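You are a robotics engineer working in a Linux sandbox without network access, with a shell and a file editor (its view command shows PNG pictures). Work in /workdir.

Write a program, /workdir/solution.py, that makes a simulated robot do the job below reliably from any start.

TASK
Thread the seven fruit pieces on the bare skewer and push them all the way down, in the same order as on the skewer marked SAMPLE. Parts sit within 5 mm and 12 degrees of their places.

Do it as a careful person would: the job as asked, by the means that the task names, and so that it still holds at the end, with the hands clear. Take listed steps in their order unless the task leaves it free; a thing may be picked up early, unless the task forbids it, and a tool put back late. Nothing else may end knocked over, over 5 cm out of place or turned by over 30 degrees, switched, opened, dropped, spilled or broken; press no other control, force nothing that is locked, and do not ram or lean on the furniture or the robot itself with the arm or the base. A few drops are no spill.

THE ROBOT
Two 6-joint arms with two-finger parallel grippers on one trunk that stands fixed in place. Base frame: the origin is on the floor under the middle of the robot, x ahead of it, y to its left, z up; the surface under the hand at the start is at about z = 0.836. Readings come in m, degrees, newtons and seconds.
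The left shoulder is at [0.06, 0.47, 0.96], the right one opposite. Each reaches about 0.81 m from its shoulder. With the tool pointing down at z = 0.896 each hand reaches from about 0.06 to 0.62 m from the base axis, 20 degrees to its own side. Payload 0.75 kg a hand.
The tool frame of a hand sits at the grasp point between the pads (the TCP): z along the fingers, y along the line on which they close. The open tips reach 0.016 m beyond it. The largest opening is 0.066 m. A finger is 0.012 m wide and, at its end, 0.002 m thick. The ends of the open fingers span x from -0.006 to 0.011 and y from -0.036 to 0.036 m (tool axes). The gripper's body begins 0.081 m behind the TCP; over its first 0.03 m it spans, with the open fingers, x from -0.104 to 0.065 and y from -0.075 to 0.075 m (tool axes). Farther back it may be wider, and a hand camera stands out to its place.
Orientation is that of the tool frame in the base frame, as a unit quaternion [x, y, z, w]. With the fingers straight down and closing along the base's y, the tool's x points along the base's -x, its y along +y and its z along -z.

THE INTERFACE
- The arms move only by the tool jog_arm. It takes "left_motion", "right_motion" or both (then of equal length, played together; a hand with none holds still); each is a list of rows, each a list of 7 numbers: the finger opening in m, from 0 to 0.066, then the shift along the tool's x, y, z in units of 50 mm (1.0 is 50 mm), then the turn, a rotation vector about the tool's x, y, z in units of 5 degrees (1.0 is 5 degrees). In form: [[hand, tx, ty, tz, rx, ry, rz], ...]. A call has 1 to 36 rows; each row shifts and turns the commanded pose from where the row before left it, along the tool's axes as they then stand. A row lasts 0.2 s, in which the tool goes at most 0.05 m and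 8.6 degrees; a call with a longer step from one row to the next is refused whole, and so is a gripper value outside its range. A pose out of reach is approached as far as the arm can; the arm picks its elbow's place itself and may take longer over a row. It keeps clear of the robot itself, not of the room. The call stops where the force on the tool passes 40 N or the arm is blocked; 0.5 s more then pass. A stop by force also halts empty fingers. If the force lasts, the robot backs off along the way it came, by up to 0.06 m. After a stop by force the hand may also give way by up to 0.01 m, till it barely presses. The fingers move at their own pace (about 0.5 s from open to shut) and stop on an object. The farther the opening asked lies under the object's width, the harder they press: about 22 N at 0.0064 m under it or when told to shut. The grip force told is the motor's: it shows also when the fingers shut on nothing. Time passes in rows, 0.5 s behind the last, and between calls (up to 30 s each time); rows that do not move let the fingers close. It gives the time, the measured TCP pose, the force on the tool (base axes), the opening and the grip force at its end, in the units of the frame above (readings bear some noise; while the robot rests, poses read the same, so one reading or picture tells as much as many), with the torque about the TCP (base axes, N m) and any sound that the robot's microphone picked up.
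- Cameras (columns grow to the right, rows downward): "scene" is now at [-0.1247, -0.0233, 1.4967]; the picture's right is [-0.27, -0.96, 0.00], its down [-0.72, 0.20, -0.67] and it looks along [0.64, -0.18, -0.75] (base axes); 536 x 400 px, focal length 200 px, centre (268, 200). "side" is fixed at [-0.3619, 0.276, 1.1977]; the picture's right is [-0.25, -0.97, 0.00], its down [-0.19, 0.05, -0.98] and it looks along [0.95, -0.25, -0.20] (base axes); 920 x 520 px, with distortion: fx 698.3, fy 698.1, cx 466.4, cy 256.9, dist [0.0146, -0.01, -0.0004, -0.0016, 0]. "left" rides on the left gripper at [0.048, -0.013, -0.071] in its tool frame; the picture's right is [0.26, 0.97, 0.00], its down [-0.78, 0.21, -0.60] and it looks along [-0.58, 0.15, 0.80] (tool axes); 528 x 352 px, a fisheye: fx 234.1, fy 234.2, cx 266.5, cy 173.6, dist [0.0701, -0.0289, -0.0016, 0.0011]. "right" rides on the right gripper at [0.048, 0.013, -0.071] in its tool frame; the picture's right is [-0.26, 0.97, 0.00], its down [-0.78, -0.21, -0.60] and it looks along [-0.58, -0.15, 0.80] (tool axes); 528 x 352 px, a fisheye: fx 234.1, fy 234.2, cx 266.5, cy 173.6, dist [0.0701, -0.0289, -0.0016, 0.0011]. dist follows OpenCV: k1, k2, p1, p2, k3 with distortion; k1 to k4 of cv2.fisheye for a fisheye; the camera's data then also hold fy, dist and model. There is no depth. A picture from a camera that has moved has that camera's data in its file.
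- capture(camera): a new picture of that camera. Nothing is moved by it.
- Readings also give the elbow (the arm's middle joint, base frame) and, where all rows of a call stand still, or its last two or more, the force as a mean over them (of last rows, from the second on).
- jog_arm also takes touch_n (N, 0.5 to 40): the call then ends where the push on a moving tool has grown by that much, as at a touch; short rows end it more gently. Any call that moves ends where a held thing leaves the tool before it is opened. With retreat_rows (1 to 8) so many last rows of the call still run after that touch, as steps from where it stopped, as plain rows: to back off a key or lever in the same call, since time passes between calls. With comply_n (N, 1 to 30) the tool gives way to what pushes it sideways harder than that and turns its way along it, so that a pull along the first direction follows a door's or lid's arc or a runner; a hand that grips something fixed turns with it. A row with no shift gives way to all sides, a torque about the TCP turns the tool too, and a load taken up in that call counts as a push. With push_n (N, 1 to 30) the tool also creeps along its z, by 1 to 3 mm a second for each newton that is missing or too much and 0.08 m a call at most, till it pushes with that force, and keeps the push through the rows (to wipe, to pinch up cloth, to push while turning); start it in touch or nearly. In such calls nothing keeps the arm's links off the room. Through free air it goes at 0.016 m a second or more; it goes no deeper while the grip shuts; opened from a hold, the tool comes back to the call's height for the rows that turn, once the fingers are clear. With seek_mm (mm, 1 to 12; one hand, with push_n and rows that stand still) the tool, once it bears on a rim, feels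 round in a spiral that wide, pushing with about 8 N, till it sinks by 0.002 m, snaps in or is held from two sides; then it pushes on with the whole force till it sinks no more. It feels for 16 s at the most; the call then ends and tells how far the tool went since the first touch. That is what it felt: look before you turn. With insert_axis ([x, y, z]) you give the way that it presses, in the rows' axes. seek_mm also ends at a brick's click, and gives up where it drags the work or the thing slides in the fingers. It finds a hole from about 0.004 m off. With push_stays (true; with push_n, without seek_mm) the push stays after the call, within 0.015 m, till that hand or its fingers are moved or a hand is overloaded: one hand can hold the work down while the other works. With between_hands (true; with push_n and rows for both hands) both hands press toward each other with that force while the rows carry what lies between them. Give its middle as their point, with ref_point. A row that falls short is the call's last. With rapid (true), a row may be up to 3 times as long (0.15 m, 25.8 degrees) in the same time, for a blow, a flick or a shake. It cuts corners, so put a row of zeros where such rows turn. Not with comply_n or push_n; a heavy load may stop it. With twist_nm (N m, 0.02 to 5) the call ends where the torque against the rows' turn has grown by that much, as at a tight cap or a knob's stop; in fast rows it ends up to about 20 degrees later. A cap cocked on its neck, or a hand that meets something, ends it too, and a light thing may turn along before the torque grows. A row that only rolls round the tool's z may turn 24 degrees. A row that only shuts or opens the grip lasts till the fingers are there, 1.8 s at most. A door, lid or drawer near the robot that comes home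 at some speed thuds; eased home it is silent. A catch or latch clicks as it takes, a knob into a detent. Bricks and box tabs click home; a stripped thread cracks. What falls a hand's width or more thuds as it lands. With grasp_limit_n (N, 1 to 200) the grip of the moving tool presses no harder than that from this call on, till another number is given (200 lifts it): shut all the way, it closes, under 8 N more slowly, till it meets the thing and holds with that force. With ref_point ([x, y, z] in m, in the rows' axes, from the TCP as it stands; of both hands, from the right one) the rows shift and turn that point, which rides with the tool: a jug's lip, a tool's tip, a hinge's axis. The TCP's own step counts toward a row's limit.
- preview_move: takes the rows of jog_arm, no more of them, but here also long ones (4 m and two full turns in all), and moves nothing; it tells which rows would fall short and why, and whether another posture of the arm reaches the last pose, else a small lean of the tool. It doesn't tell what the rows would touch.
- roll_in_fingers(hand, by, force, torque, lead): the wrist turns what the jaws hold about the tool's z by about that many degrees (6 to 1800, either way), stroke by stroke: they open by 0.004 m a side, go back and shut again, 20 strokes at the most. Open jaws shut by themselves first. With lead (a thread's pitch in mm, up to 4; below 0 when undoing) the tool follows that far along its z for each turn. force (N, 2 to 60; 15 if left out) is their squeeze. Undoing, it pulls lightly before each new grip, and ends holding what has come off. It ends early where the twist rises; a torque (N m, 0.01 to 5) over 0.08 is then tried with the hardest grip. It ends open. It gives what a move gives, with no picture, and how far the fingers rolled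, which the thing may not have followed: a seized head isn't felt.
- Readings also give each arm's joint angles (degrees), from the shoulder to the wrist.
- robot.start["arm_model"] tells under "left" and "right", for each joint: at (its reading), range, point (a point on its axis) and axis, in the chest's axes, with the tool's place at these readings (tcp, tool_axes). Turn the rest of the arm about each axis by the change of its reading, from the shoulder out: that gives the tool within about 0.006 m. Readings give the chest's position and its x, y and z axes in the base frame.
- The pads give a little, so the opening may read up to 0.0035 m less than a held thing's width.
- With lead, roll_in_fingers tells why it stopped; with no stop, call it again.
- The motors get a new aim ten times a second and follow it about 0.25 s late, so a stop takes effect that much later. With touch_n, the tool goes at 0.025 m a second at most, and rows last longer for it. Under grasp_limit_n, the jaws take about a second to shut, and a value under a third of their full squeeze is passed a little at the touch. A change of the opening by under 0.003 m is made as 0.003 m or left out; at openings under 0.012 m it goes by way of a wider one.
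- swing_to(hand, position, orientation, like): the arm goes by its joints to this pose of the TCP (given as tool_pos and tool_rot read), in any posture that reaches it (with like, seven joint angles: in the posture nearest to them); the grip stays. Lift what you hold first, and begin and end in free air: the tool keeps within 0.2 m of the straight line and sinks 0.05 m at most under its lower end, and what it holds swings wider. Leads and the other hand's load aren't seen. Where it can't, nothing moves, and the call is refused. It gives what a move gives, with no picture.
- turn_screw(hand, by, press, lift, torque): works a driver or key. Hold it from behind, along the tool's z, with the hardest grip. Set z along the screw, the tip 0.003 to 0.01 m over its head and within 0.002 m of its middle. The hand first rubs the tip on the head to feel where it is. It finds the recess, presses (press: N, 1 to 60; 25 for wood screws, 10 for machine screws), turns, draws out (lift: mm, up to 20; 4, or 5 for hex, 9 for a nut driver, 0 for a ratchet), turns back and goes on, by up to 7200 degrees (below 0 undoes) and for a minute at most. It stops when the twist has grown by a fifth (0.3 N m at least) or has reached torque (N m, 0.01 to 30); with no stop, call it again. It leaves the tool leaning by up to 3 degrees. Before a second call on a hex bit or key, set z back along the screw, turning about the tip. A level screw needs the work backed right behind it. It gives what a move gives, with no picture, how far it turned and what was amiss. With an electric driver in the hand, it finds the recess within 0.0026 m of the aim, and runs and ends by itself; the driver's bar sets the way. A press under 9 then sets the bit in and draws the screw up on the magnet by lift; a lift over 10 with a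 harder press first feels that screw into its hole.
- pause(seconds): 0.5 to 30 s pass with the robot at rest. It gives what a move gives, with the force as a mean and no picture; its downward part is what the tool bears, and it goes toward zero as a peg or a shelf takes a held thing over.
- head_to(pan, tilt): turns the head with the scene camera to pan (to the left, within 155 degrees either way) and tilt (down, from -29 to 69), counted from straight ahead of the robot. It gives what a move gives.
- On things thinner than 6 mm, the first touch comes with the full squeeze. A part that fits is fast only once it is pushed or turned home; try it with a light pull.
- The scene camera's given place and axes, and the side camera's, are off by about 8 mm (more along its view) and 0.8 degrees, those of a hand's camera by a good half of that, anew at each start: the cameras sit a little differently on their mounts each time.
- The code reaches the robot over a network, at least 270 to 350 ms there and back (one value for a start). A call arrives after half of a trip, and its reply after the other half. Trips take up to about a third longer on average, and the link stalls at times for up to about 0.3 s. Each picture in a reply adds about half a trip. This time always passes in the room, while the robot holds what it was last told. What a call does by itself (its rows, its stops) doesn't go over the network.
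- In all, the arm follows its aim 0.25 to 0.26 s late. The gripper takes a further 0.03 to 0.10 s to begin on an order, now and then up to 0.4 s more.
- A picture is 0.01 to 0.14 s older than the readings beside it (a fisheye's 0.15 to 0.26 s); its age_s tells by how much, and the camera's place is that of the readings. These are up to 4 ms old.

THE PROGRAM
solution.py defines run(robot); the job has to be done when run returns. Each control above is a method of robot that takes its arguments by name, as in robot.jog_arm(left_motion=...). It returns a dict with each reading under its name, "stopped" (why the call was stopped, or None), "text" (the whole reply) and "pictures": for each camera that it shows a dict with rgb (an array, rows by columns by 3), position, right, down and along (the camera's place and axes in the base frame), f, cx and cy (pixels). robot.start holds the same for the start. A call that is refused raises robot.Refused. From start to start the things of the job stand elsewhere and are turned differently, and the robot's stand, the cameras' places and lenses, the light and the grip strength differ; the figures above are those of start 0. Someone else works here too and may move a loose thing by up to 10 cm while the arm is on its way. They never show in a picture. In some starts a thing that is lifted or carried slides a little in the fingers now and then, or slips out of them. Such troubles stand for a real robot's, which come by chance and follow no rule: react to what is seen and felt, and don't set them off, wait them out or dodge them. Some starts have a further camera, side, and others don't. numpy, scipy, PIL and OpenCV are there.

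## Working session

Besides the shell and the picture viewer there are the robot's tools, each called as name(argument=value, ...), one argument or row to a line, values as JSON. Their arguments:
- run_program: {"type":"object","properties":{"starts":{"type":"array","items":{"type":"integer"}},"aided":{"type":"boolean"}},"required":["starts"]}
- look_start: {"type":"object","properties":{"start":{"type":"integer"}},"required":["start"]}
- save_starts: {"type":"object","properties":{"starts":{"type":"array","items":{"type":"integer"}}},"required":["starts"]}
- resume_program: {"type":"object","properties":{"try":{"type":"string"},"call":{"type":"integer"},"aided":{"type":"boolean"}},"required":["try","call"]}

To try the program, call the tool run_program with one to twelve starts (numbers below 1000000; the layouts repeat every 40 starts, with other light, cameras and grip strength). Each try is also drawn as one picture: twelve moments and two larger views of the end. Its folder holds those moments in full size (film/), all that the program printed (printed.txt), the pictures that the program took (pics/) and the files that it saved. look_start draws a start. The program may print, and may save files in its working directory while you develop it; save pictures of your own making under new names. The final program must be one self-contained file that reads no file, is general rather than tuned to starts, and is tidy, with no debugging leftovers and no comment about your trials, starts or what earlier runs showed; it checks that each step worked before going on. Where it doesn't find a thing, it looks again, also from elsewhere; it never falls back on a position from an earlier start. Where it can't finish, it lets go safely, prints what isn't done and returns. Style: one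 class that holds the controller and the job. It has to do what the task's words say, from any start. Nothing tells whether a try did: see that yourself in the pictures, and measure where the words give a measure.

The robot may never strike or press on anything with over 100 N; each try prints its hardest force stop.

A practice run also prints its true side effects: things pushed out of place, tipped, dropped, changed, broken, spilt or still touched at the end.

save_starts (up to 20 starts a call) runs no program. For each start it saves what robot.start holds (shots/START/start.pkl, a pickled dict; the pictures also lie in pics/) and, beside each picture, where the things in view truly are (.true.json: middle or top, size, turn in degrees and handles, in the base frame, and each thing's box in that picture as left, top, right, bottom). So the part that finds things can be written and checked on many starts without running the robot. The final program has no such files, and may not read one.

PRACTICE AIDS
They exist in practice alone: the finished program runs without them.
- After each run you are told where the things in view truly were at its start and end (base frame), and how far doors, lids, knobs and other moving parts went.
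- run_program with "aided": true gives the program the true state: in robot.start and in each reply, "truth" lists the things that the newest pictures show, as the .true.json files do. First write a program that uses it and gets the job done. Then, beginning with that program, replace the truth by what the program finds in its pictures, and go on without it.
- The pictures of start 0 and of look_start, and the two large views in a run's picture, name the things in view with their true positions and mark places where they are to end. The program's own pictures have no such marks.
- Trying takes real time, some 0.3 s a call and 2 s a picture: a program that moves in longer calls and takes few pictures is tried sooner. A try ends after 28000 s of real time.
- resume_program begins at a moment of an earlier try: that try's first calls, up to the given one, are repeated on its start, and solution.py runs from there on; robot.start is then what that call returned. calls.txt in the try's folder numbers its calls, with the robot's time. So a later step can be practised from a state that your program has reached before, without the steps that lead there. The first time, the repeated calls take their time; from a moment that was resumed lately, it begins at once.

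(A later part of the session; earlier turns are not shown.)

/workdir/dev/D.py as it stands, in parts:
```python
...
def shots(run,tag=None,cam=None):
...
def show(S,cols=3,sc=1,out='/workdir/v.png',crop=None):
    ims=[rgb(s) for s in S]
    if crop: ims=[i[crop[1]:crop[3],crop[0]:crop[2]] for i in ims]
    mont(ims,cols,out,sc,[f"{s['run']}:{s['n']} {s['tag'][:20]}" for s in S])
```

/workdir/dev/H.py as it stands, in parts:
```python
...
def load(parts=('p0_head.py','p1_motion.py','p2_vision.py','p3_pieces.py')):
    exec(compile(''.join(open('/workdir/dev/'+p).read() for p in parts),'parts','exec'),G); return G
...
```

```bash
cd /workdir/dev && cat p2_vision.py p3_pieces.py
```

```text
    # ------------------------------------------------------------------ pictures

    def look(self, hand):
        """A new picture of a hand's camera, with the pose from which it was taken."""
        picture = self.robot.capture(camera=hand)["pictures"][hand]
        tcp, tool = self.pose(hand)
        arm = self.arm[hand]
        if arm.eye is None:
            arm.eye = tool.T @ (picture["position"] - tcp)
            axes = np.array([picture["right"], picture["down"], picture["along"]]).T
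            arm.eye_axes = Rotation.from_matrix(tool.T @ axes).as_matrix()
        view = Record(hand=hand, tcp=tcp, tool=tool, opening=self.state[hand + "_grip_width"],
                      rgb=np.asarray(picture["rgb"], np.float32), dist=picture["dist"],
                      focal=np.array([picture["f"], picture["fy"]]), middle=np.array([picture["cx"], picture["cy"]]))
        return self.develop(view)

    def develop(self, view):
        """Places the camera, and turns the picture into lightness and two colour channels."""
        arm = self.arm[view.hand]
        view.origin, view.axes = view.tcp + view.tool @ arm.eye, view.tool @ arm.eye_axes
        red, green, blue = np.log(cv2.GaussianBlur(view.rgb, (0, 0), 0.7) + 8).transpose(2, 0, 1)
        view.shades = np.dstack([(red + green + blue) / 3, red - green, (red + green) / 2 - blue])
        view.shades -= arm.tint.astype(np.float32)
        rows, columns = np.indices(red.shape)
        free = (np.hypot(columns - view.middle[0], rows - view.middle[1]) < 256).astype(np.uint8)
        for side in (1, -1):
            corners = (np.vstack([FINGER_EDGE, FINGER_BACK]) + [0, view.opening / 2, 0]) * [1, side, 1]
            rim = np.linspace(corners, np.roll(corners, -1, 0), 6, axis=1).reshape(-1, 3)
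            cv2.fillPoly(free, [self.project(view, view.tcp + rim @ view.tool.T).round().astype(np.int32)], 0)
        view.free = cv2.erode(free, np.ones((5, 5), np.uint8)).astype(np.float32)
        return view

    @staticmethod
    def lens(view, points):
        """Pixels of points that are given in the camera's axes."""
        aside = np.hypot(points[..., 0], points[..., 1]) + 1e-9
        angle = np.arctan2(aside, points[..., 2])
        bent = angle * np.polyval([*view.dist[::-1], 1], np.minimum(angle ** 2, 2))
        return points[..., :2] * (bent / aside)[..., None] * view.focal + view.middle

    def project(self, view, points):
        return self.lens(view, (points - view.origin) @ view.axes)

    @staticmethod
    def pick(image, pixels):
        """The image's values at any array of pixels; zero outside it."""
        flat = pixels.reshape(-1, 2).astype(np.float32)
        padded = np.vstack([flat, np.zeros((1024 - len(flat) % 1024, 2), np.float32)])
        values = cv2.remap(image, padded.reshape(-1, 1024, 2), None, cv2.INTER_LINEAR)
        return values.reshape(len(padded), -1)[:len(flat)].reshape(pixels.shape[:-1] + image.shape[2:])

    def search(self, score, start, spread, rounds=12, count=120):
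        """The numbers that score best, by drawing ever closer round the best ones so far."""
        best, centre, cover = np.array(start, float), np.array(start, float), np.diag(np.square(spread))
        for _ in range(rounds):
            trials = centre + self.random.standard_normal((count, len(centre))) @ np.linalg.cholesky(cover).T
            trials[0] = best
            scores = score(trials)
            elite = trials[np.argsort(-scores)[:count // 7]]
            cover = 0.3 * cover + 0.7 * (elite - centre).T @ (elite - centre) / len(elite)
            best, centre = elite[0], elite.mean(0)
        return best, scores.max()

    def calibrate(self, views):
        """Finds where a camera sits on its hand from the fingers, which are dark in all its views."""
        view = views[0]
        arm = self.arm[view.hand]
        brightest = np.max([v.rgb.mean(2) for v in views], 0)
        shares = [np.linspace(0.1, 0.9, count)[:, None] for count in (10, 6, 14)]
        edge = np.vstack([FINGER_EDGE[i] + s * (FINGER_EDGE[i + 1] - FINGER_EDGE[i]) for i, s in enumerate(shares)])
        edge = (edge + [0, view.opening / 2, 0]) * np.array([[1, 1, 1], [1, -1, 1]])[:, None]
        pixels = self.lens(view, (edge - arm.eye) @ arm.eye_axes)
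        along = self.unit(np.concatenate([np.gradient(part, axis=1) for part in np.split(pixels, [10, 16], 1)], 1))
        outward = along[..., ::-1] * np.array([[-1, 1], [1, -1]])[:, None]
        found = np.zeros(6)
        for blur, ceiling, shift, turn in ((5, 120, 0.005, 1e-4), (2, 150, 0.001, 0.004), (0.8, 255, 0.0004, 0.003)):
            image = cv2.GaussianBlur(np.minimum(brightest, ceiling), (0, 0), blur)

            def contrast(trials):
                axes = arm.eye_axes @ Rotation.from_rotvec(trials[:, 3:]).as_matrix()
                at = self.lens(view, (edge - arm.eye - trials[:, None, None, :3]) @ axes[:, None])
                step = self.pick(image, at + 1.2 * blur * outward) - self.pick(image, at - 1.2 * blur * outward)
                return step.mean((1, 2)) - 0.1 * np.square(trials / ([0.005] * 3 + [0.006] * 3)).sum(1)

            found, quality = self.search(contrast, found, [shift] * 3 + [turn] * 3, 16, 200)
        if quality < 25:
            return False
        arm.eye, arm.eye_axes = arm.eye + found[:3], arm.eye_axes @ Rotation.from_rotvec(found[3:]).as_matrix()
        pale = np.vstack([v.shades[(v.rgb.max(2) < 247) & (v.shades[..., 0] > 5) & (v.free > 0), 1:] for v in views])
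        counts, edges, _ = np.histogram2d(*pale.T, bins=np.linspace(-0.2, 0.2, 41))
        white = np.unravel_index(gaussian_filter(counts, 1.0).argmax(), counts.shape)
        arm.tint = np.r_[0, edges[list(white)] + 0.005]
        for view in views:
            self.develop(view)
        return True

    # ------------------------------------------------------------------ finding fruit

    @staticmethod
    def likeness(shades, kind):
        """How much each pixel has the colour of a fruit, from 0 to 1."""
        colour = FRUITS[kind].colour
        strength = np.linalg.norm(colour)
        along = shades[..., 1:] @ (colour / strength ** 2)
        across = shades[..., 1:] @ (colour[::-1] * [1, -1] / strength)
        like = np.exp(-0.5 * (across / (0.04 + 0.14 * strength * np.abs(along))) ** 2)
        like *= np.clip((along - 0.25) / 0.5, 0, 1) * np.clip(shades[..., 0] - 2.9, 0, 1)
        if kind == "banana":
            like *= np.clip(2.6 - along, 0, 1) * np.clip(2 * (shades[..., 0] - 4.2), 0, 1)
        return like.astype(np.float32)

    def corners(self, kind, centres, axes):
        """The corners of pieces (upper ring, lower ring), then the two mouths of the hole."""
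        ring = FRUITS[kind].outline
        local = np.c_[np.vstack([ring, ring, np.zeros((2, 2))]),
                      np.r_[[1] * len(ring), [-1] * len(ring), 1, -1] * HALF_HEIGHT]
        return centres[..., None, :] + local @ np.swapaxes(axes, -1, -2)

    def match(self, view, layers, kind, centres, axes, reach):
        """How well poses of a piece explain a picture: by its outline, its edges and its hole."""
        ring = FRUITS[kind].outline
        count, i = len(ring), np.arange(len(ring))
        following = (i + 1) % count
        pixels = self.project(view, self.corners(kind, centres, axes))
        eye = np.einsum("pi,pij->pj", view.origin - centres, axes)
        normals = (ring[following] - ring)[:, ::-1] * [1, -1]
        faces = np.c_[eye[:, :2] @ normals.T > (normals * ring).sum(1), eye[:, 2:] * [1, -1] > HALF_HEIGHT]
        on_left = faces[:, np.r_[[count] * count, [count + 1] * count, (i - 1) % count]]
        on_right = faces[:, np.r_[i, i, i]]
        rim = on_left.astype(int) - on_right
        inner = on_left & on_right & (np.arange(3 * count) < (2 * count if count > 4 else 12))
        pose, edge = np.nonzero((rim != 0) | inner)
        rim = rim[pose, edge]
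        start = pixels[pose, np.r_[i, count + following, count + i][edge]]
        run = pixels[pose, np.r_[following, count + i, i][edge]] - start
        length = np.linalg.norm(run, axis=1)
        outward = (reach * run[:, ::-1] * [-1, 1] * (np.where(rim, rim, 1) / (length + 1e-6))[:, None])[:, None]
        shares = np.linspace(0.12, 0.88, 6) if count < 8 else np.array([0.17, 0.5, 0.83])
        spots = start[:, None] + shares[:, None] * run[:, None]
        inside, outside = self.pick(layers, np.stack([spots - outward, spots + outward])).transpose(0, 3, 1, 2)
        contrast = np.sqrt(np.einsum("c...,c->...", np.square(inside[:3] - outside[:3]), [1, 4, 1.5]))
        contrast /= contrast + 0.25
        worth = np.where(rim[:, None], contrast * (0.3 + 0.7 * inside[3]) + 0.5 * (inside[3] - outside[3]),
                         0.6 * (contrast - 0.15) * np.minimum(inside[3], outside[3]))
        free = np.minimum(inside[4], outside[4])
        worth = (free * worth + (1 - free) * 0.3 * np.abs(rim)[:, None]).mean(1)
        outline = np.bincount(pose, worth * length) / np.bincount(pose, np.abs(rim) * length)

        upper = eye[:, 2:] > 0
        mouth = np.where(upper, pixels[:, -2], pixels[:, -1])
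        rims = np.where(upper[..., None], pixels[:, :count], pixels[:, count:-2])[:, ::max(1, count // 8)]
        around = mouth[:, None] + 0.5 * ((rims + np.roll(rims, 1, 1)) / 2 - mouth[:, None])
        around, mouth = self.pick(layers, around), self.pick(layers, mouth)
        depth = np.maximum(np.sort(around[..., 0], 1)[:, :2].mean(1) - mouth[:, 0], 0) * mouth[:, 4]
        return outline + 0.3 * depth / (depth + 0.5)

    def layers(self, view, like, blur):
        layers = np.dstack([view.shades, like, view.free])
        return cv2.GaussianBlur(layers, (0, 0), blur) if blur > 0.3 else layers

    def learn_colour(self, view, kind, centre, axes):
        """Likeness by the colours inside and around a piece's outline in this very picture."""
        inside = np.zeros(view.free.shape, np.uint8)
        hull = cv2.convexHull(self.project(view, self.corners(kind, centre, axes)).round().astype(np.int32))
        cv2.fillConvexPoly(inside, hull, 1)
        outside = cv2.dilate(inside, np.ones((29, 29), np.uint8)) - cv2.dilate(inside, np.ones((9, 9), np.uint8))
        cells = np.clip((view.shades - [2.5, -0.6, -0.3]) / [0.14, 0.045, 0.08], 0, [23, 47, 31]).astype(int)
        cells = np.ravel_multi_index(tuple(cells.transpose(2, 0, 1)), (24, 48, 32))
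        shares = []
        for region in (cv2.erode(inside, np.ones((3, 3), np.uint8)), outside):
            counts = np.bincount(cells[region * view.free > 0], minlength=24 * 48 * 32)
            shares.append(gaussian_filter(counts.reshape(24, 48, 32) / (counts.sum() + 1), 1.0).ravel())
        return ((shares[0] + 2e-5) / (shares[0] + shares[1] + 3e-5)).astype(np.float32)[cells]

    def refine(self, view, layers, kind, centre, axes, reach, size, doubt, rounds):
        """Improves a pose. `doubt(centres, axes)` is what speaks against poses beforehand."""
        ahead = self.unit(centre - view.origin)
        across = self.unit(np.cross(ahead, view.axes[:, 1]))
        basis = np.array([across, np.cross(ahead, across), ahead])

        def poses(trials):
            return centre + trials[..., :3] @ basis, Rotation.from_rotvec(trials[..., 3:]).as_matrix() @ axes

        def score(trials):
            tried = poses(trials)
            return self.match(view, layers, kind, *tried, reach) - doubt(*tried)

        found, quality = self.search(score, np.zeros(6), size * np.array([1, 1, 2.5, 70, 70, 70]), rounds)
        centre, axes = poses(found)
        return Record(kind=kind, centre=centre, axes=axes if axes[2, 2] > 0 else axes * [1, -1, -1], quality=quality)

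    def fit(self, view, kind, centres, axes, doubt, seeds=4):
        """The pose of a piece that explains a picture best, starting from many rough ones."""
        pixel = np.linalg.norm(centres.mean(0) - view.origin) / view.focal[0]
        reach = max(1.3, 0.0018 / pixel)
        like = self.likeness(view.shades, kind)
        coarse, fine = self.layers(view, like, 0.6 * reach), self.layers(view, like, 0)
        scores = self.match(view, coarse, kind, centres, axes, reach) - doubt(centres, axes)
        fits = []
        for _ in range(seeds):
            best = scores.argmax()
            fits.append(self.refine(view, coarse, kind, centres[best], axes[best], reach, 0.002, doubt, 7))
            alike = np.abs(np.einsum("pij,ij->pj", axes, axes[best]))[:, [0, 2]].min(1) > 0.85
            scores[alike & (np.linalg.norm(centres - centres[best], axis=1) < 0.008)] = -9
        fits = sorted(fits, key=lambda found: -found.quality)[:1 + seeds // 2]
        fits = [self.refine(view, fine, kind, f.centre, f.axes, 1.3, 0.0009, doubt, 9) for f in fits]
        best = max(fits, key=lambda found: found.quality)
        like = 0.15 * like + 0.85 * self.learn_colour(view, kind, best.centre, best.axes)
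        return self.refine(view, self.layers(view, like, 0), kind, best.centre, best.axes, 1.1, 0.0005, doubt, 14)

    def lying_axes(self, count):
        """Random ways for a piece to lie: mostly flat, but also tilted or on its side."""
        draw = self.random
        tilt = np.radians(draw.choice([0, 0, 0, 0, 12, 22, 35, 55, 75, 90], count) + draw.normal(0, 3, count))
        return (self.spin(2, draw.uniform(0, 2 * np.pi, count)) @ self.spin(0, tilt)
                @ self.spin(2, draw.uniform(0, 2 * np.pi, count)))

    @staticmethod
    def lying_doubt(height, leeway):
        def doubt(centres, axes):
            tilt = np.arccos(np.minimum(np.abs(axes[:, 2, 2]), 1))
            return 0.012 * np.square((centres[:, 2] - height) / leeway) + 0.05 * tilt ** 2 / (tilt ** 2 + 0.04)
        return doubt

    def fit_lying(self, view, kind, centre, spread, count=8000, seeds=14):
        centres = centre + self.random.normal(0, 1, (count, 3)) * [spread, spread, 0.003]
        return self.fit(view, kind, centres, self.lying_axes(count), self.lying_doubt(centre[2], 0.01), seeds)

    def spot_pieces(self, view, kind):
        """All that might be a piece of this kind on the table, in one picture."""
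        grid = np.mgrid[0.22:0.72:0.002, -0.55:0.5:0.002, LYING_Z:1].reshape(3, -1).T
        grid = grid[np.linalg.norm(grid - view.origin, axis=1) < 1.6 * (view.origin[2] - LYING_Z) + 0.03]
        like = self.likeness(view.shades, kind)
        pixels = self.project(view, grid)
        grid = grid[self.pick(cv2.GaussianBlur(like, (0, 0), 3) * view.free, pixels) > 0.25]
        for post in self.posts(skip=self.pieces):
            away = grid - view.origin
            along = np.clip(away[:, :2] @ (post[:2] - view.origin[:2]) / np.square(away[:, :2]).sum(1), 0, 1)
            away = view.origin + along[:, None] * away - post[:3]
            grid = grid[np.hypot(np.hypot(away[:, 0], away[:, 1]), np.maximum(away[:, 2], 0)) > post[3] * (post[3] > 0.01)]
        if len(grid) == 0:
            return []
        centres = grid[self.random.integers(len(grid), size=min(6 * len(grid), 24000))]
        axes, doubt = self.lying_axes(len(centres)), self.lying_doubt(LYING_Z, 0.006)
        layers = self.layers(view, like, 0.8)
        scores = np.concatenate([self.match(view, layers, kind, centres[i:i + 4000], axes[i:i + 4000], 1.5)
                                 for i in range(0, len(centres), 4000)]) - doubt(centres, axes)
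        found = []
        while len(found) < 5 and scores.max() > 0.15:
            apart = np.linalg.norm(centres - centres[scores.argmax()], axis=1)
            near = np.argsort(np.where(apart < 0.01, -scores, 9))[:min(60, (apart < 0.01).sum())]
            found.append(self.fit(view, kind, centres[near], axes[near], doubt, 2))
            scores[apart < 0.024] = -9
        return found

    # ------------------------------------------------------------------ finding the skewers

    def spot_domes(self, view):
        """The pineapple halves in a picture: large, deep yellow and round."""
        rind = np.clip((view.shades[..., 2] - 0.5) / 0.3, 0, 1) * (np.abs(view.shades[..., 1] - 0.1) < 0.35)
        layers = cv2.GaussianBlur(np.dstack([rind, view.free]).astype(np.float32), (0, 0), 1.5)
        turn = np.linspace(0, 2 * np.pi, 28, endpoint=False)[:, None]

        def score(places):
            centres = np.c_[places, np.full(len(places), DOME_TOP_Z - DOME_RADIUS)][:, None]
            ahead = self.unit(centres - view.origin)
            across = self.unit(np.cross(ahead, UP))
            ring = np.cos(turn) * across + np.sin(turn) * np.cross(across, ahead)
            ring[..., 2] = np.maximum(ring[..., 2], 0)
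            ring = DOME_RADIUS * self.unit(ring)
            core, inside, outside = [self.pick(layers, self.project(view, centres + s * ring)) for s in (0.5, 0.92, 1.12)]
            seen = inside[..., 1] * outside[..., 1]
            edge = (seen * (inside[..., 0] - outside[..., 0])).sum(1) / np.maximum(seen.sum(1), 20)
            return edge * (core[..., 0] * core[..., 1]).sum(1) / (core[..., 1].sum(1) + 1)

        places = np.mgrid[0.25:0.68:0.006, -0.6:0.3:0.006].reshape(2, -1).T
        scores, found = score(places), []
        while len(found) < 3 and scores.max() > 0.25:
            xy, quality = self.search(score, places[scores.argmax()], [0.003, 0.003], 5, 60)
            found.append(Record(xy=xy, quality=quality))
            scores[np.linalg.norm(places - xy, axis=1) < 0.1] = 0
        return found
```

```bash
cd /workdir/dev && cat dev_tail.py c1.py D.py H.py build.py mont.py
```

```text
class Tap:
    """Development only: records all replies."""
    def __init__(self, robot):
        self._r, self.start, self.Refused, self.log, self.n, self.job = robot, robot.start, robot.Refused, [], 0, None
        self.log.append(dict(n=0, call='start', r={k: v for k, v in robot.start.items() if k != 'pictures'}))
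        self.last = robot.start
    def __getattr__(self, name):
        def call(**k):
            import sys
            f = sys._getframe(1); stack = []
            while f and len(stack) < 6:
                stack.append(f.f_code.co_name); f = f.f_back
            self.n += 1
            r = getattr(self._r, name)(**k)
            e = dict(n=self.n, call=name, args=k, stack=stack, r={a: b for a, b in r.items() if a != 'pictures'})
            if 'pictures' in r and r['pictures']:
                e['cams'] = {c: {a: b for a, b in p.items() if a != 'rgb'} for c, p in r['pictures'].items()}
                e['state'] = {a: b for a, b in self.last.items() if a not in ('pictures', 'text', 'truth', 'arm_model')}
            if 'clock' in r: self.last = r
            if self.job:
                e['arm'] = {h: dict(goal=a.goal, way=a.way, trim=a.trim.copy(), aim=a.aim, eye=a.eye, eye_axes=a.eye_axes, tint=a.tint, in_step=a.in_step) for h, a in self.job.arm.items()}
            self.log.append(e)
            return r
        return call
    def note(self, tag, **k):
        import copy
        self.log.append(dict(n=self.n, call='note', tag=tag, **copy.deepcopy(k)))
    def truth(self, name=''):
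        for e in self.log[::-1]:
            if e.get('r', {}).get('truth'):
                return [t for t in e['r']['truth'] if name in t['name']]
    def save(self):
        import pickle
        pickle.dump(self.log, open('log.pkl', 'wb'))


def run(robot):
    import traceback
    tap = Tap(robot); J = FruitSkewering(tap); tap.job = J; rad = np.radians
    def snap(h, tag):
        tap.capture(camera=h); tap.log[-1]['tag'] = tag
    try:
        T = robot.start['truth']
        g = lambda n: [t for t in T if n in t['name']]
        J.rise_from_start()
        J.far_x = 0.8
        J.skewer = Record(xy=np.array(g('bare')[0]['centre'][:2])); J.sample = Record(xy=np.array(g('sample')[0]['centre'][:2]))
        J.park('left')
        for x, y, lean in ((0.31, -0.22, 5), (0.35, -0.22, 15), (0.30, -0.08, 8), (0.38, -0.10, 16)):
            J.travel('right', np.array([x, y, 1.125]), J.tool_axes(0, rad(lean))); snap('right', 'survey')
        J.park('right')
        for x, y, lean in ((0.31, 0.15, 4), (0.37, 0.15, 14), (0.33, 0.10, 9), (0.33, 0.28, 9)):
            J.travel('left', np.array([x, y, 1.04]), J.tool_axes(0, rad(lean))); snap('left', 'survey')
        P = [t for t in T if any(k in t['name'] for k in ('wedge', 'cube', 'slice'))]
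        J.pieces = [Record(centre=np.array(t['centre']), name=t['name']) for t in P]
        J.far_x = g('board')[0]['centre'][0] + 0.2
        for h in HANDS:
            J.park(HANDS[h == 'left'])
            for p in J.pieces:
                d = {a: np.linalg.norm(p.centre[:2] - J.arm[a].shoulder[:2]) for a in HANDS}
                if min(d, key=d.get) != h: continue
                for dh in (0, .4, -.4, .8, -.8):
                    R = J.tool_axes(J.heading_to(h, p.centre) + dh, rad(33)); tcp = p.centre + [0, 0, 0.05] - R @ [0.002, 0, 0.01]
                    if J.clearance(h, J.solve(h, tcp, R)) > 0.015 and J.clearance(h, J.solve(h, tcp - [0, 0, .025], R), skip=J.pieces) > 0.012:
                        try:
                            J.travel(h, tcp, R); J.settle(h, tcp, R); snap(h, 'hover'); J.settle(h, tcp - [0, 0, .022], R); snap(h, 'near'); J.glide(h, 0.03 * UP)
                        except J.Setback as e: print(e)
                        break
                else: print('no pose', h, p)
        J.park('left')
        k = J.skewer.xy
        R = J.tool_axes(J.heading_to('right', k), rad(35))
        J.travel('right', np.r_[k, 1.12], R); J.settle('right', np.r_[k, 1.105], R); snap('right', 'tip')
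        R = J.tool_axes(J.heading_to('left', k), rad(62))
        J.travel('left', np.r_[k, 1.07] - 0.095 * J.spin(2, J.heading_to('left', k))[:, 0], R); snap('left', 'watch')
        for w in (0.066, 0.04, 0.02, 0):
            J.set_fingers('left', w); snap('left', 'fingers')
    except Exception:
        traceback.print_exc()
    finally:
        tap.save()
"""dev data access"""
import sys,pickle,cv2,glob,numpy as np
from mont import mont
def rundirs(run):
    if isinstance(run,str):
        a,b=run.split('s'); return glob.glob(f'/workdir/runs/{int(a):03d}_start{b}')
    return sorted(glob.glob(f'/workdir/runs/{int(run):03d}_*'))
def runs(*ns): return [f"{n}s{d.split('start')[-1]}" for n in ns for d in rundirs(n)]
_c={}
def log(run):
    if run not in _c: _c[run]=pickle.load(open(rundirs(run)[0]+'/log.pkl','rb'))
    return _c[run]
def shots(run,tag=None,cam=None):
    out=[]; files=sorted((f for f in glob.glob(rundirs(run)[0]+'/pics/*.png') if '/000_' not in f),key=lambda f:int(f.split('/')[-1].split('_')[0]))
    caps=[e for e in log(run) if e['call']=='capture']; files=files[len(files)-len(caps):]
    for e,f in zip(caps,files):
        if True:
            c=e['args']['camera']; t=e.get('tag') or '/'.join(e['stack'][:4])
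            if (tag is None or tag in t) and (cam is None or cam==c):
                out.append(dict(run=run,file=f,n=e['n'],cam=c,tag=t,meta=e['cams'][c],state=e['state'],truth=e['r'].get('truth'),arm=e.get('arm')))
    return out
def rgb(s): return np.ascontiguousarray(cv2.imread(s['file'])[...,::-1])
def pic(s): return dict(s['meta'],rgb=rgb(s))
def show(S,cols=3,sc=1,out='/workdir/v.png',crop=None):
    ims=[rgb(s) for s in S]
    if crop: ims=[i[crop[1]:crop[3],crop[0]:crop[2]] for i in ims]
    mont(ims,cols,out,sc,[f"{s['run']}:{s['n']} {s['tag'][:20]}" for s in S])
"""dev harness: the job class with recorded pictures"""
from D import *
import types,time
from scipy.spatial.transform import Rotation as Rot
G={}
def load(parts=('p0_head.py','p1_motion.py','p2_vision.py','p3_pieces.py')):
    exec(compile(''.join(open('/workdir/dev/'+p).read() for p in parts),'parts','exec'),G); return G
load()
class Fake:
    def __init__(s,start): s.start=start
    def capture(s,camera): return {'pictures':{camera:s.p}}
def job(run):
    st=log(run)[0]['r']; J=G['FruitSkewering'](Fake(st)); J.run_id=run; return J
def view(J,s):
    J.robot.p=pic(s); J.state=s['state']; v=J.look(s['cam']); v.shot=s; return v
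_cal=pickle.load(open('/workdir/dev/cal.pkl','rb')) if glob.glob('/workdir/dev/cal.pkl') else {}
def cjob(run):
    J=job(run)
    for c in ('left','right'):
        if (run,c) not in _cal:
            S=[s for s in shots(run,cam=c) if s['state'][c+'_grip_width']>0.065][:4]
            if not S: continue
            V=[view(J,s) for s in S]; e0=J.arm[c].eye.copy(); ok=J.calibrate(V); _cal[run,c]=(J.arm[c].eye,J.arm[c].eye_axes,J.arm[c].tint)
            pickle.dump(_cal,open('/workdir/dev/cal.pkl','wb'))
        J.arm[c].eye,J.arm[c].eye_axes,J.arm[c].tint=_cal[run,c]
    return J
KIND={'waterm':'watermelon','honey':'honeydew','wedge':'pineapple','banana':'banana'}
def tpieces(T): return [dict(t,kind=v) for t in T for k,v in KIND.items() if k in t['name']]
def draw(J,v,f,size=150,col=(0,0,255),like=None):
    uv=J.project(v,J.corners(f.kind,f.centre,f.axes)); c=uv.mean(0); r=max(np.ptp(uv,axis=0).max()*.75,16); k=size/2/r
    M=np.array([[k,0,size/2-k*c[0]],[0,k,size/2-k*c[1]]]); im=cv2.warpAffine(v.rgb,M,(size,size),flags=cv2.INTER_CUBIC).clip(0,255).astype('u1')
    q=((uv*k+M[:,2])*16).round().astype(np.int32); n=(len(q)-2)//2
    cv2.polylines(im,[cv2.convexHull(q),q[:n]],True,col,1,cv2.LINE_AA,4); cv2.circle(im,tuple(q[-2]),24,col,-1,cv2.LINE_AA,4)
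    return im
import sys
parts=sys.argv[1:]
open('/workdir/solution.py','w').write(''.join(open('/workdir/dev/'+p).read() for p in parts))
import sys,pickle,cv2,numpy as np
def mont(ims,cols,out,scale=1.0,labels=None):
    h=max(i.shape[0] for i in ims); w=max(i.shape[1] for i in ims)
    rows=(len(ims)+cols-1)//cols; M=np.zeros((rows*h,cols*w,3),np.uint8)
    for k,i in enumerate(ims):
        i=np.ascontiguousarray(i).copy()
        cv2.putText(i,str(labels[k] if labels else k),(3,14),0,0.5,(255,0,255),1,cv2.LINE_AA)
        M[k//cols*h:k//cols*h+i.shape[0],k%cols*w:k%cols*w+i.shape[1]]=i
    if scale!=1: M=cv2.resize(M,None,fx=scale,fy=scale,interpolation=cv2.INTER_CUBIC if scale>1 else cv2.INTER_AREA)
    cv2.imwrite(out,M[...,::-1])
def pics(run):
    import glob
    d=glob.glob(f'/workdir/runs/{int(run):03d}_*')[0]
    return [l for l in pickle.load(open(d+'/log.pkl','rb')) if l['tag']=='pic']
if __name__=='__main__':
    P=pics(sys.argv[1]); idx=eval(sys.argv[2]); cols=int(sys.argv[3]); sc=float(sys.argv[4]) if len(sys.argv)>4 else 1
    crop=eval(sys.argv[5]) if len(sys.argv)>5 else None
    ims=[P[i]['pic']['rgb'] for i in idx]
    if crop: ims=[i[crop[1]:crop[3],crop[0]:crop[2]] for i in ims]
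    mont(ims,cols,'/workdir/v.png',sc,[f"{i} {P[i]['name']}" for i in idx])
```

```bash
cd /workdir/dev && cat t_err.py t_sur.py t_sk.py && ls ../runs ../shots | head -100
```

```text
from H import *
from lib0 import rv
from scipy.optimize import least_squares
ims=[];lab=[];OUT={}
for r in ['15s5','16s18','16s19','16s2','16s25','16s38']:
    J=cjob(r)
    for c in ('left','right'):
        obs=[]
        for s in shots(r,cam=c):
            if s['tag'] not in('survey','hover'): continue
            v=view(J,s); q=J.joints(c); T={tuple(p['centre']):p for p in tpieces(log(r)[0]['r']['truth'])}
            for p in T.values():
                if p['kind']=='banana' or p['tilt']>45: continue
                if J.pick(v.free,J.project(v,np.array(p['centre'])))<1 or np.linalg.norm(p['centre']-v.origin)>.45: continue
                f=J.fit_lying(v,p['kind'],np.array(p['centre']),0.015,1500,2)
                if f.quality>.95 and J.pick(v.free,J.project(v,J.corners(f.kind,f.centre,f.axes))).min()>.9: obs.append((q,np.array(p['centre']),J.project(v,f.centre),s['tag']))
        Q=np.array([o[0] for o in obs]); X=np.array([o[1] for o in obs]); U=np.array([o[2] for o in obs]); a=J.arm[c]
        def res(x,mode):
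            _,_,p,R=J.links(c,Q+(x if mode==0 else 0))
            if mode==1: p=p+R@(x[3:]*.2); R=R@rv(x[:3])
            if mode==2: p=p+R@(np.cross(x[:3],[0,0,.2])); R=R@rv(x[:3])
            Y=np.einsum('ni,nij->nj',X-p-R@a.eye,R@a.eye_axes); return np.r_[((J.lens(v,Y)-U)*np.linalg.norm(Y,axis=1)[:,None]/234*1000).ravel(),x*10]
        o=[least_squares(res,np.zeros(6),args=(m,),loss='soft_l1',x_scale=.01) for m in (0,1,2)]; f=lambda r:np.percentile(np.hypot(*r[:-6].reshape(-1,2).T),[50,90]).round(1)
        print(r,c,len(obs),'raw',f(res(np.zeros(6),0)),'joints',f(o[0].fun),np.degrees(o[0].x).round(1),'tool6',f(o[1].fun),'wrist3',f(o[2].fun),np.degrees(o[2].x[:3]).round(1))
        for s in shots(r,'survey',c):
            v=view(J,s); _,_,p,R=J.links(c,J.joints(c)+o[0].x); b=[t for t in T.values() if t['kind']=='banana'][0]
            uv=J.lens(v,(b['centre']-p-R@a.eye)@R@a.eye_axes)
            if J.pick(v.free,uv)>.9:
                g=lambda im:cv2.resize(cv2.getRectSubPix(im,(50,50),tuple(uv)),(100,100),interpolation=cv2.INTER_CUBIC).clip(0,255).astype('u1')
                ims.append(np.vstack([g(v.rgb),g(np.dstack([J.likeness(v.shades,'banana')]*3)*255)])); lab.append(r[3:]+c[0])
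mont(ims,15,'/workdir/v.png',1,lab)
from H import *
G_=[];B=[];ims=[];lab=[]
for r in ['15s5']+runs(16):
    S=shots(r,'survey')
    if not S: continue
    J=cjob(r); print(r,J.arm['left'].tint.round(2),J.arm['right'].tint.round(2)); T0=log(r)[0]['r']['truth']
    tr=lambda n:np.array([t for t in T0 if n in t['name']][0]['centre'][:2]); P=tpieces(T0); hit={i:[] for i in range(7)}; t0=time.time(); dd=[]
    for s in S:
        v=view(J,s); D=J.spot_domes(v); J.skewer=Record=types.SimpleNamespace(xy=tr('bare')); J.sample=types.SimpleNamespace(xy=tr('sample'))
        for d in D:
            e=min((d.xy-tr(n) for n in('bare','sample')),key=np.linalg.norm); dd.append(f"{d.quality:.2f}:{np.linalg.norm(e)*1000:.0f}")
        for k in G['FRUITS']:
            for f in J.spot_pieces(v,k):
                i=min(range(7),key=lambda i:np.linalg.norm(P[i]['centre']-f.centre)+(P[i]['kind']!=k)); e=np.linalg.norm(P[i]['centre']-f.centre)
                if e<.028: hit[i].append(round(f.quality,2))
                elif f.quality>.45: B.append((f.quality,k,f.centre.round(2),draw(J,v,f,100)))
    print('  domes',*dd,'time',round(time.time()-t0))
    for i in range(7): print('  ',P[i]['kind'][:4],P[i]['tilt'],*sorted(hit[i])[::-1],end=' |')
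    print()
B.sort(key=lambda b:-b[0]); mont([b[3] for b in B[:60]],15,'/workdir/v.png',1,[f"{b[0]:.2f}{b[1][:3]}" for b in B[:60]])
from H import *
ims=[];UP=np.array([0,0,1.])
for tag in ('tip','watch'):
  for r in ['15s5','16s19','16s2','16s25','16s38']:
    J=cjob(r)
    for s in shots(r,tag):
        v=view(J,s); k=np.array([t for t in s['truth'] if 'bare' in t['name']][0]['centre']); k[2]=0
        ah=J.unit(k-v.origin*[1,1,0]); ac=np.cross(UP,ah); sd=np.arange(.03,-.03,-.0004); h=np.arange(1.09,.93,-.0005)
        uv=J.project(v,k+sd[None,:,None]*ac+h[:,None,None]*UP); p=J.pick(v.rgb,uv); sh=J.pick(v.shades,uv)
        ims.append(np.vstack([p,np.dstack([(sh[...,0]-4)*150,128+(sh[...,1]-.15)*500,128+(sh[...,2]-.55)*250])]).clip(0,255).astype('u1'))
mont(ims,10,'/workdir/v.png',1)
../runs:
002_start1
004_start0
005_start0
006_start0
007_start0
008_start0
009_start0
010_start0
011_start0
012_start5
013_start5
014_start5
015_start5
016_start16
016_start18
016_start19
016_start2
016_start25
016_start31
016_start32
016_start38

../shots:
0
1
10
11
12
13
14
15
16
17
18
19
2
20
21
22
23
24
25
26
27
28
29
3
30
31
32
33
34
35
36
37
38
39
4
5
6
7
8
9
```

View /workdir/start0/pics/000_scene.png

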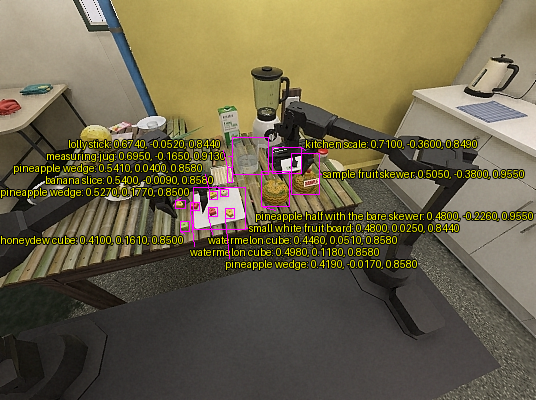

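```bash
cd /workdir/dev && python3 -c "
from D import *
S=shots('16s19')
print([(s['n'],s['cam'],s['tag']) for s in S])
S=[s for s in S if s['tag'] in('survey','tip','watch')]
show([S[i] for i in (0,1,3,4,5,6,8,9)]+shots('16s19','hover')[:1],3,1.0)
"
```

```text
[(7, 'right', 'survey'), (9, 'right', 'survey'), (11, 'right', 'survey'), (13, 'right', 'survey'), (16, 'left', 'survey'), (18, 'left', 'survey'), (20, 'left', 'survey'), (22, 'left', 'survey'), (25, 'left', 'hover'), (27, 'left', 'near'), (31, 'left', 'hover'), (33, 'left', 'near'), (37, 'left', 'hover'), (39, 'left', 'near'), (43, 'left', 'hover'), (45, 'left', 'near'), (49, 'left', 'hover'), (51, 'left', 'near'), (55, 'left', 'hover'), (57, 'left', 'near'), (61, 'left', 'hover'), (63, 'left', 'near'), (68, 'right', 'tip'), (70, 'left', 'watch'), (72, 'left', 'fingers'), (74, 'left', 'fingers'), (76, 'left', 'fingers'), (78, 'left', 'fingers')]
```

View /workdir/v.png

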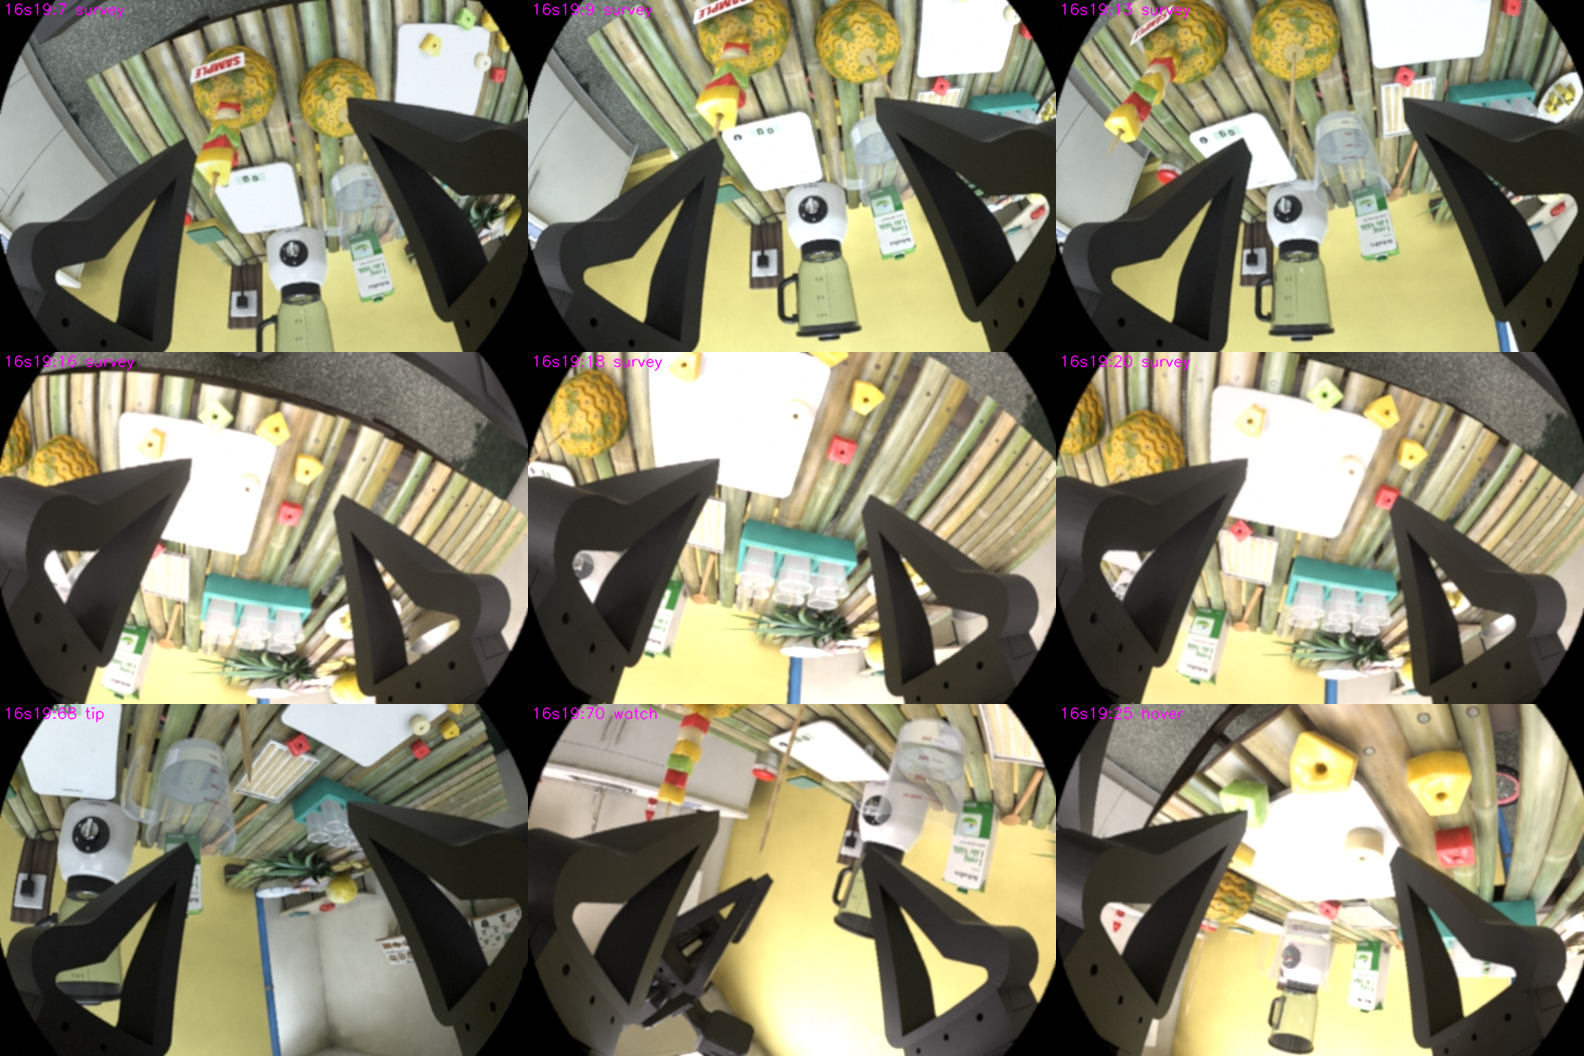

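```bash
cd /workdir/dev && cat > lay.py <<'E'
import json,glob,numpy as np
def layout(s):
    T={}
    for f in glob.glob(f'/workdir/shots/{s}/pics/*.true.json'):
        d=json.load(open(f)); d=d if isinstance(d,list) else d.get('things',d)
        for t in d: T[t['name'],tuple(t.get('centre',t.get('top',[0])))]=t
    return list(T.values())
if __name__=='__main__':
    print(layout(0)[0]); R=[];D=[]
    for s in range(40):
        L=layout(s); g=lambda n:[np.array(t['centre']) for t in L if n in t['name']]
        b=g('board')[0]; k=g('bare')[0]; sm=g('sample')[0]; P=np.array(g('wedge')+g('cube')+g('slice'))
        R.append(P-b); D.append(np.r_[k-b,sm-k,k[2],len(P),np.linalg.norm((P-k)[:,:2],axis=1).min(),np.hypot(*(k[:2]-[.06,-.47])),np.hypot(*(k[:2]-[.06,.47]))])
    R=np.vstack(R); D=np.array(D); np.set_printoptions(precision=3,suppress=True,linewidth=200)
    print(np.percentile(R,[0,2,10,50,90,98,100],axis=0).T); print(np.percentile(D,[0,10,50,90,100],axis=0).T)
    O={}
    for s in range(40):
        L=layout(s); b=[np.array(t['centre']) for t in L if 'board' in t['name']][0]
        for t in L:
            if not any(n in t['name'] for n in('wedge','cube','slice','board','bare','sample')) and 'centre' in t: O.setdefault(t['name'],[]).append(np.r_[np.array(t['centre'])-b*[1,1,0],t.get('size',[0,0,0])])
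    for n,v in O.items(): v=np.array(v); print(n,len(v),v.min(0),v.max(0)[:3])
E
python3 lay.py
```

```text
{'name': 'pineapple half with the bare skewer', 'centre': [0.48, -0.226, 0.955], 'size': [0.122, 0.122, 0.23], 'yaw': 108.0, 'tilt': 0, 'foot_top_z': [0.84, 1.07], 'box': [47, 126, 66, 134]}
[[-0.128 -0.119 -0.107 -0.015  0.091  0.116  0.133]
 [-0.225 -0.168 -0.108  0.015  0.134  0.151  0.156]
 [ 0.002  0.003  0.006  0.011  0.014  0.014  0.014]]
[[-0.075 -0.     0.01   0.026  0.044]
 [-0.251 -0.223 -0.205 -0.205 -0.193]
 [ 0.111  0.111  0.111  0.111  0.111]
 [-0.058 -0.051 -0.001  0.026  0.11 ]
 [-0.248 -0.204 -0.199 -0.154 -0.151]
 [ 0.     0.     0.     0.     0.   ]
 [ 0.955  0.955  0.955  0.955  0.955]
 [ 7.     7.     7.     7.     7.   ]
 [ 0.094  0.1    0.125  0.177  0.218]
 [ 0.371  0.476  0.51   0.581  0.651]
 [ 0.628  0.669  0.71   0.776  0.822]]
kitchen scale tare button 12 [ 0.144 -0.44   0.859  0.     0.     0.   ] [ 0.144 -0.44   0.859]
measuring jug 27 [ 0.215 -0.19   0.913  0.173  0.12   0.145] [ 0.215 -0.19   0.913]
ice lolly mould 99 [0.187 0.08  0.888 0.052 0.033 0.088] [0.233 0.2   0.888]
lolly stick 71 [ 0.193 -0.077  0.844  0.01   0.114  0.002] [ 0.197 -0.003  0.844]
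kitchen scale 1 [ 0.23  -0.385  0.849  0.17   0.22   0.018] [ 0.23  -0.385  0.849]
lolly mould stand 7 [0.21  0.14  0.863 0.192 0.104 0.046] [0.21  0.14  0.863]
small dish 1 [ 0.195 -0.04   0.845  0.1    0.134  0.009] [ 0.195 -0.04   0.845]
```

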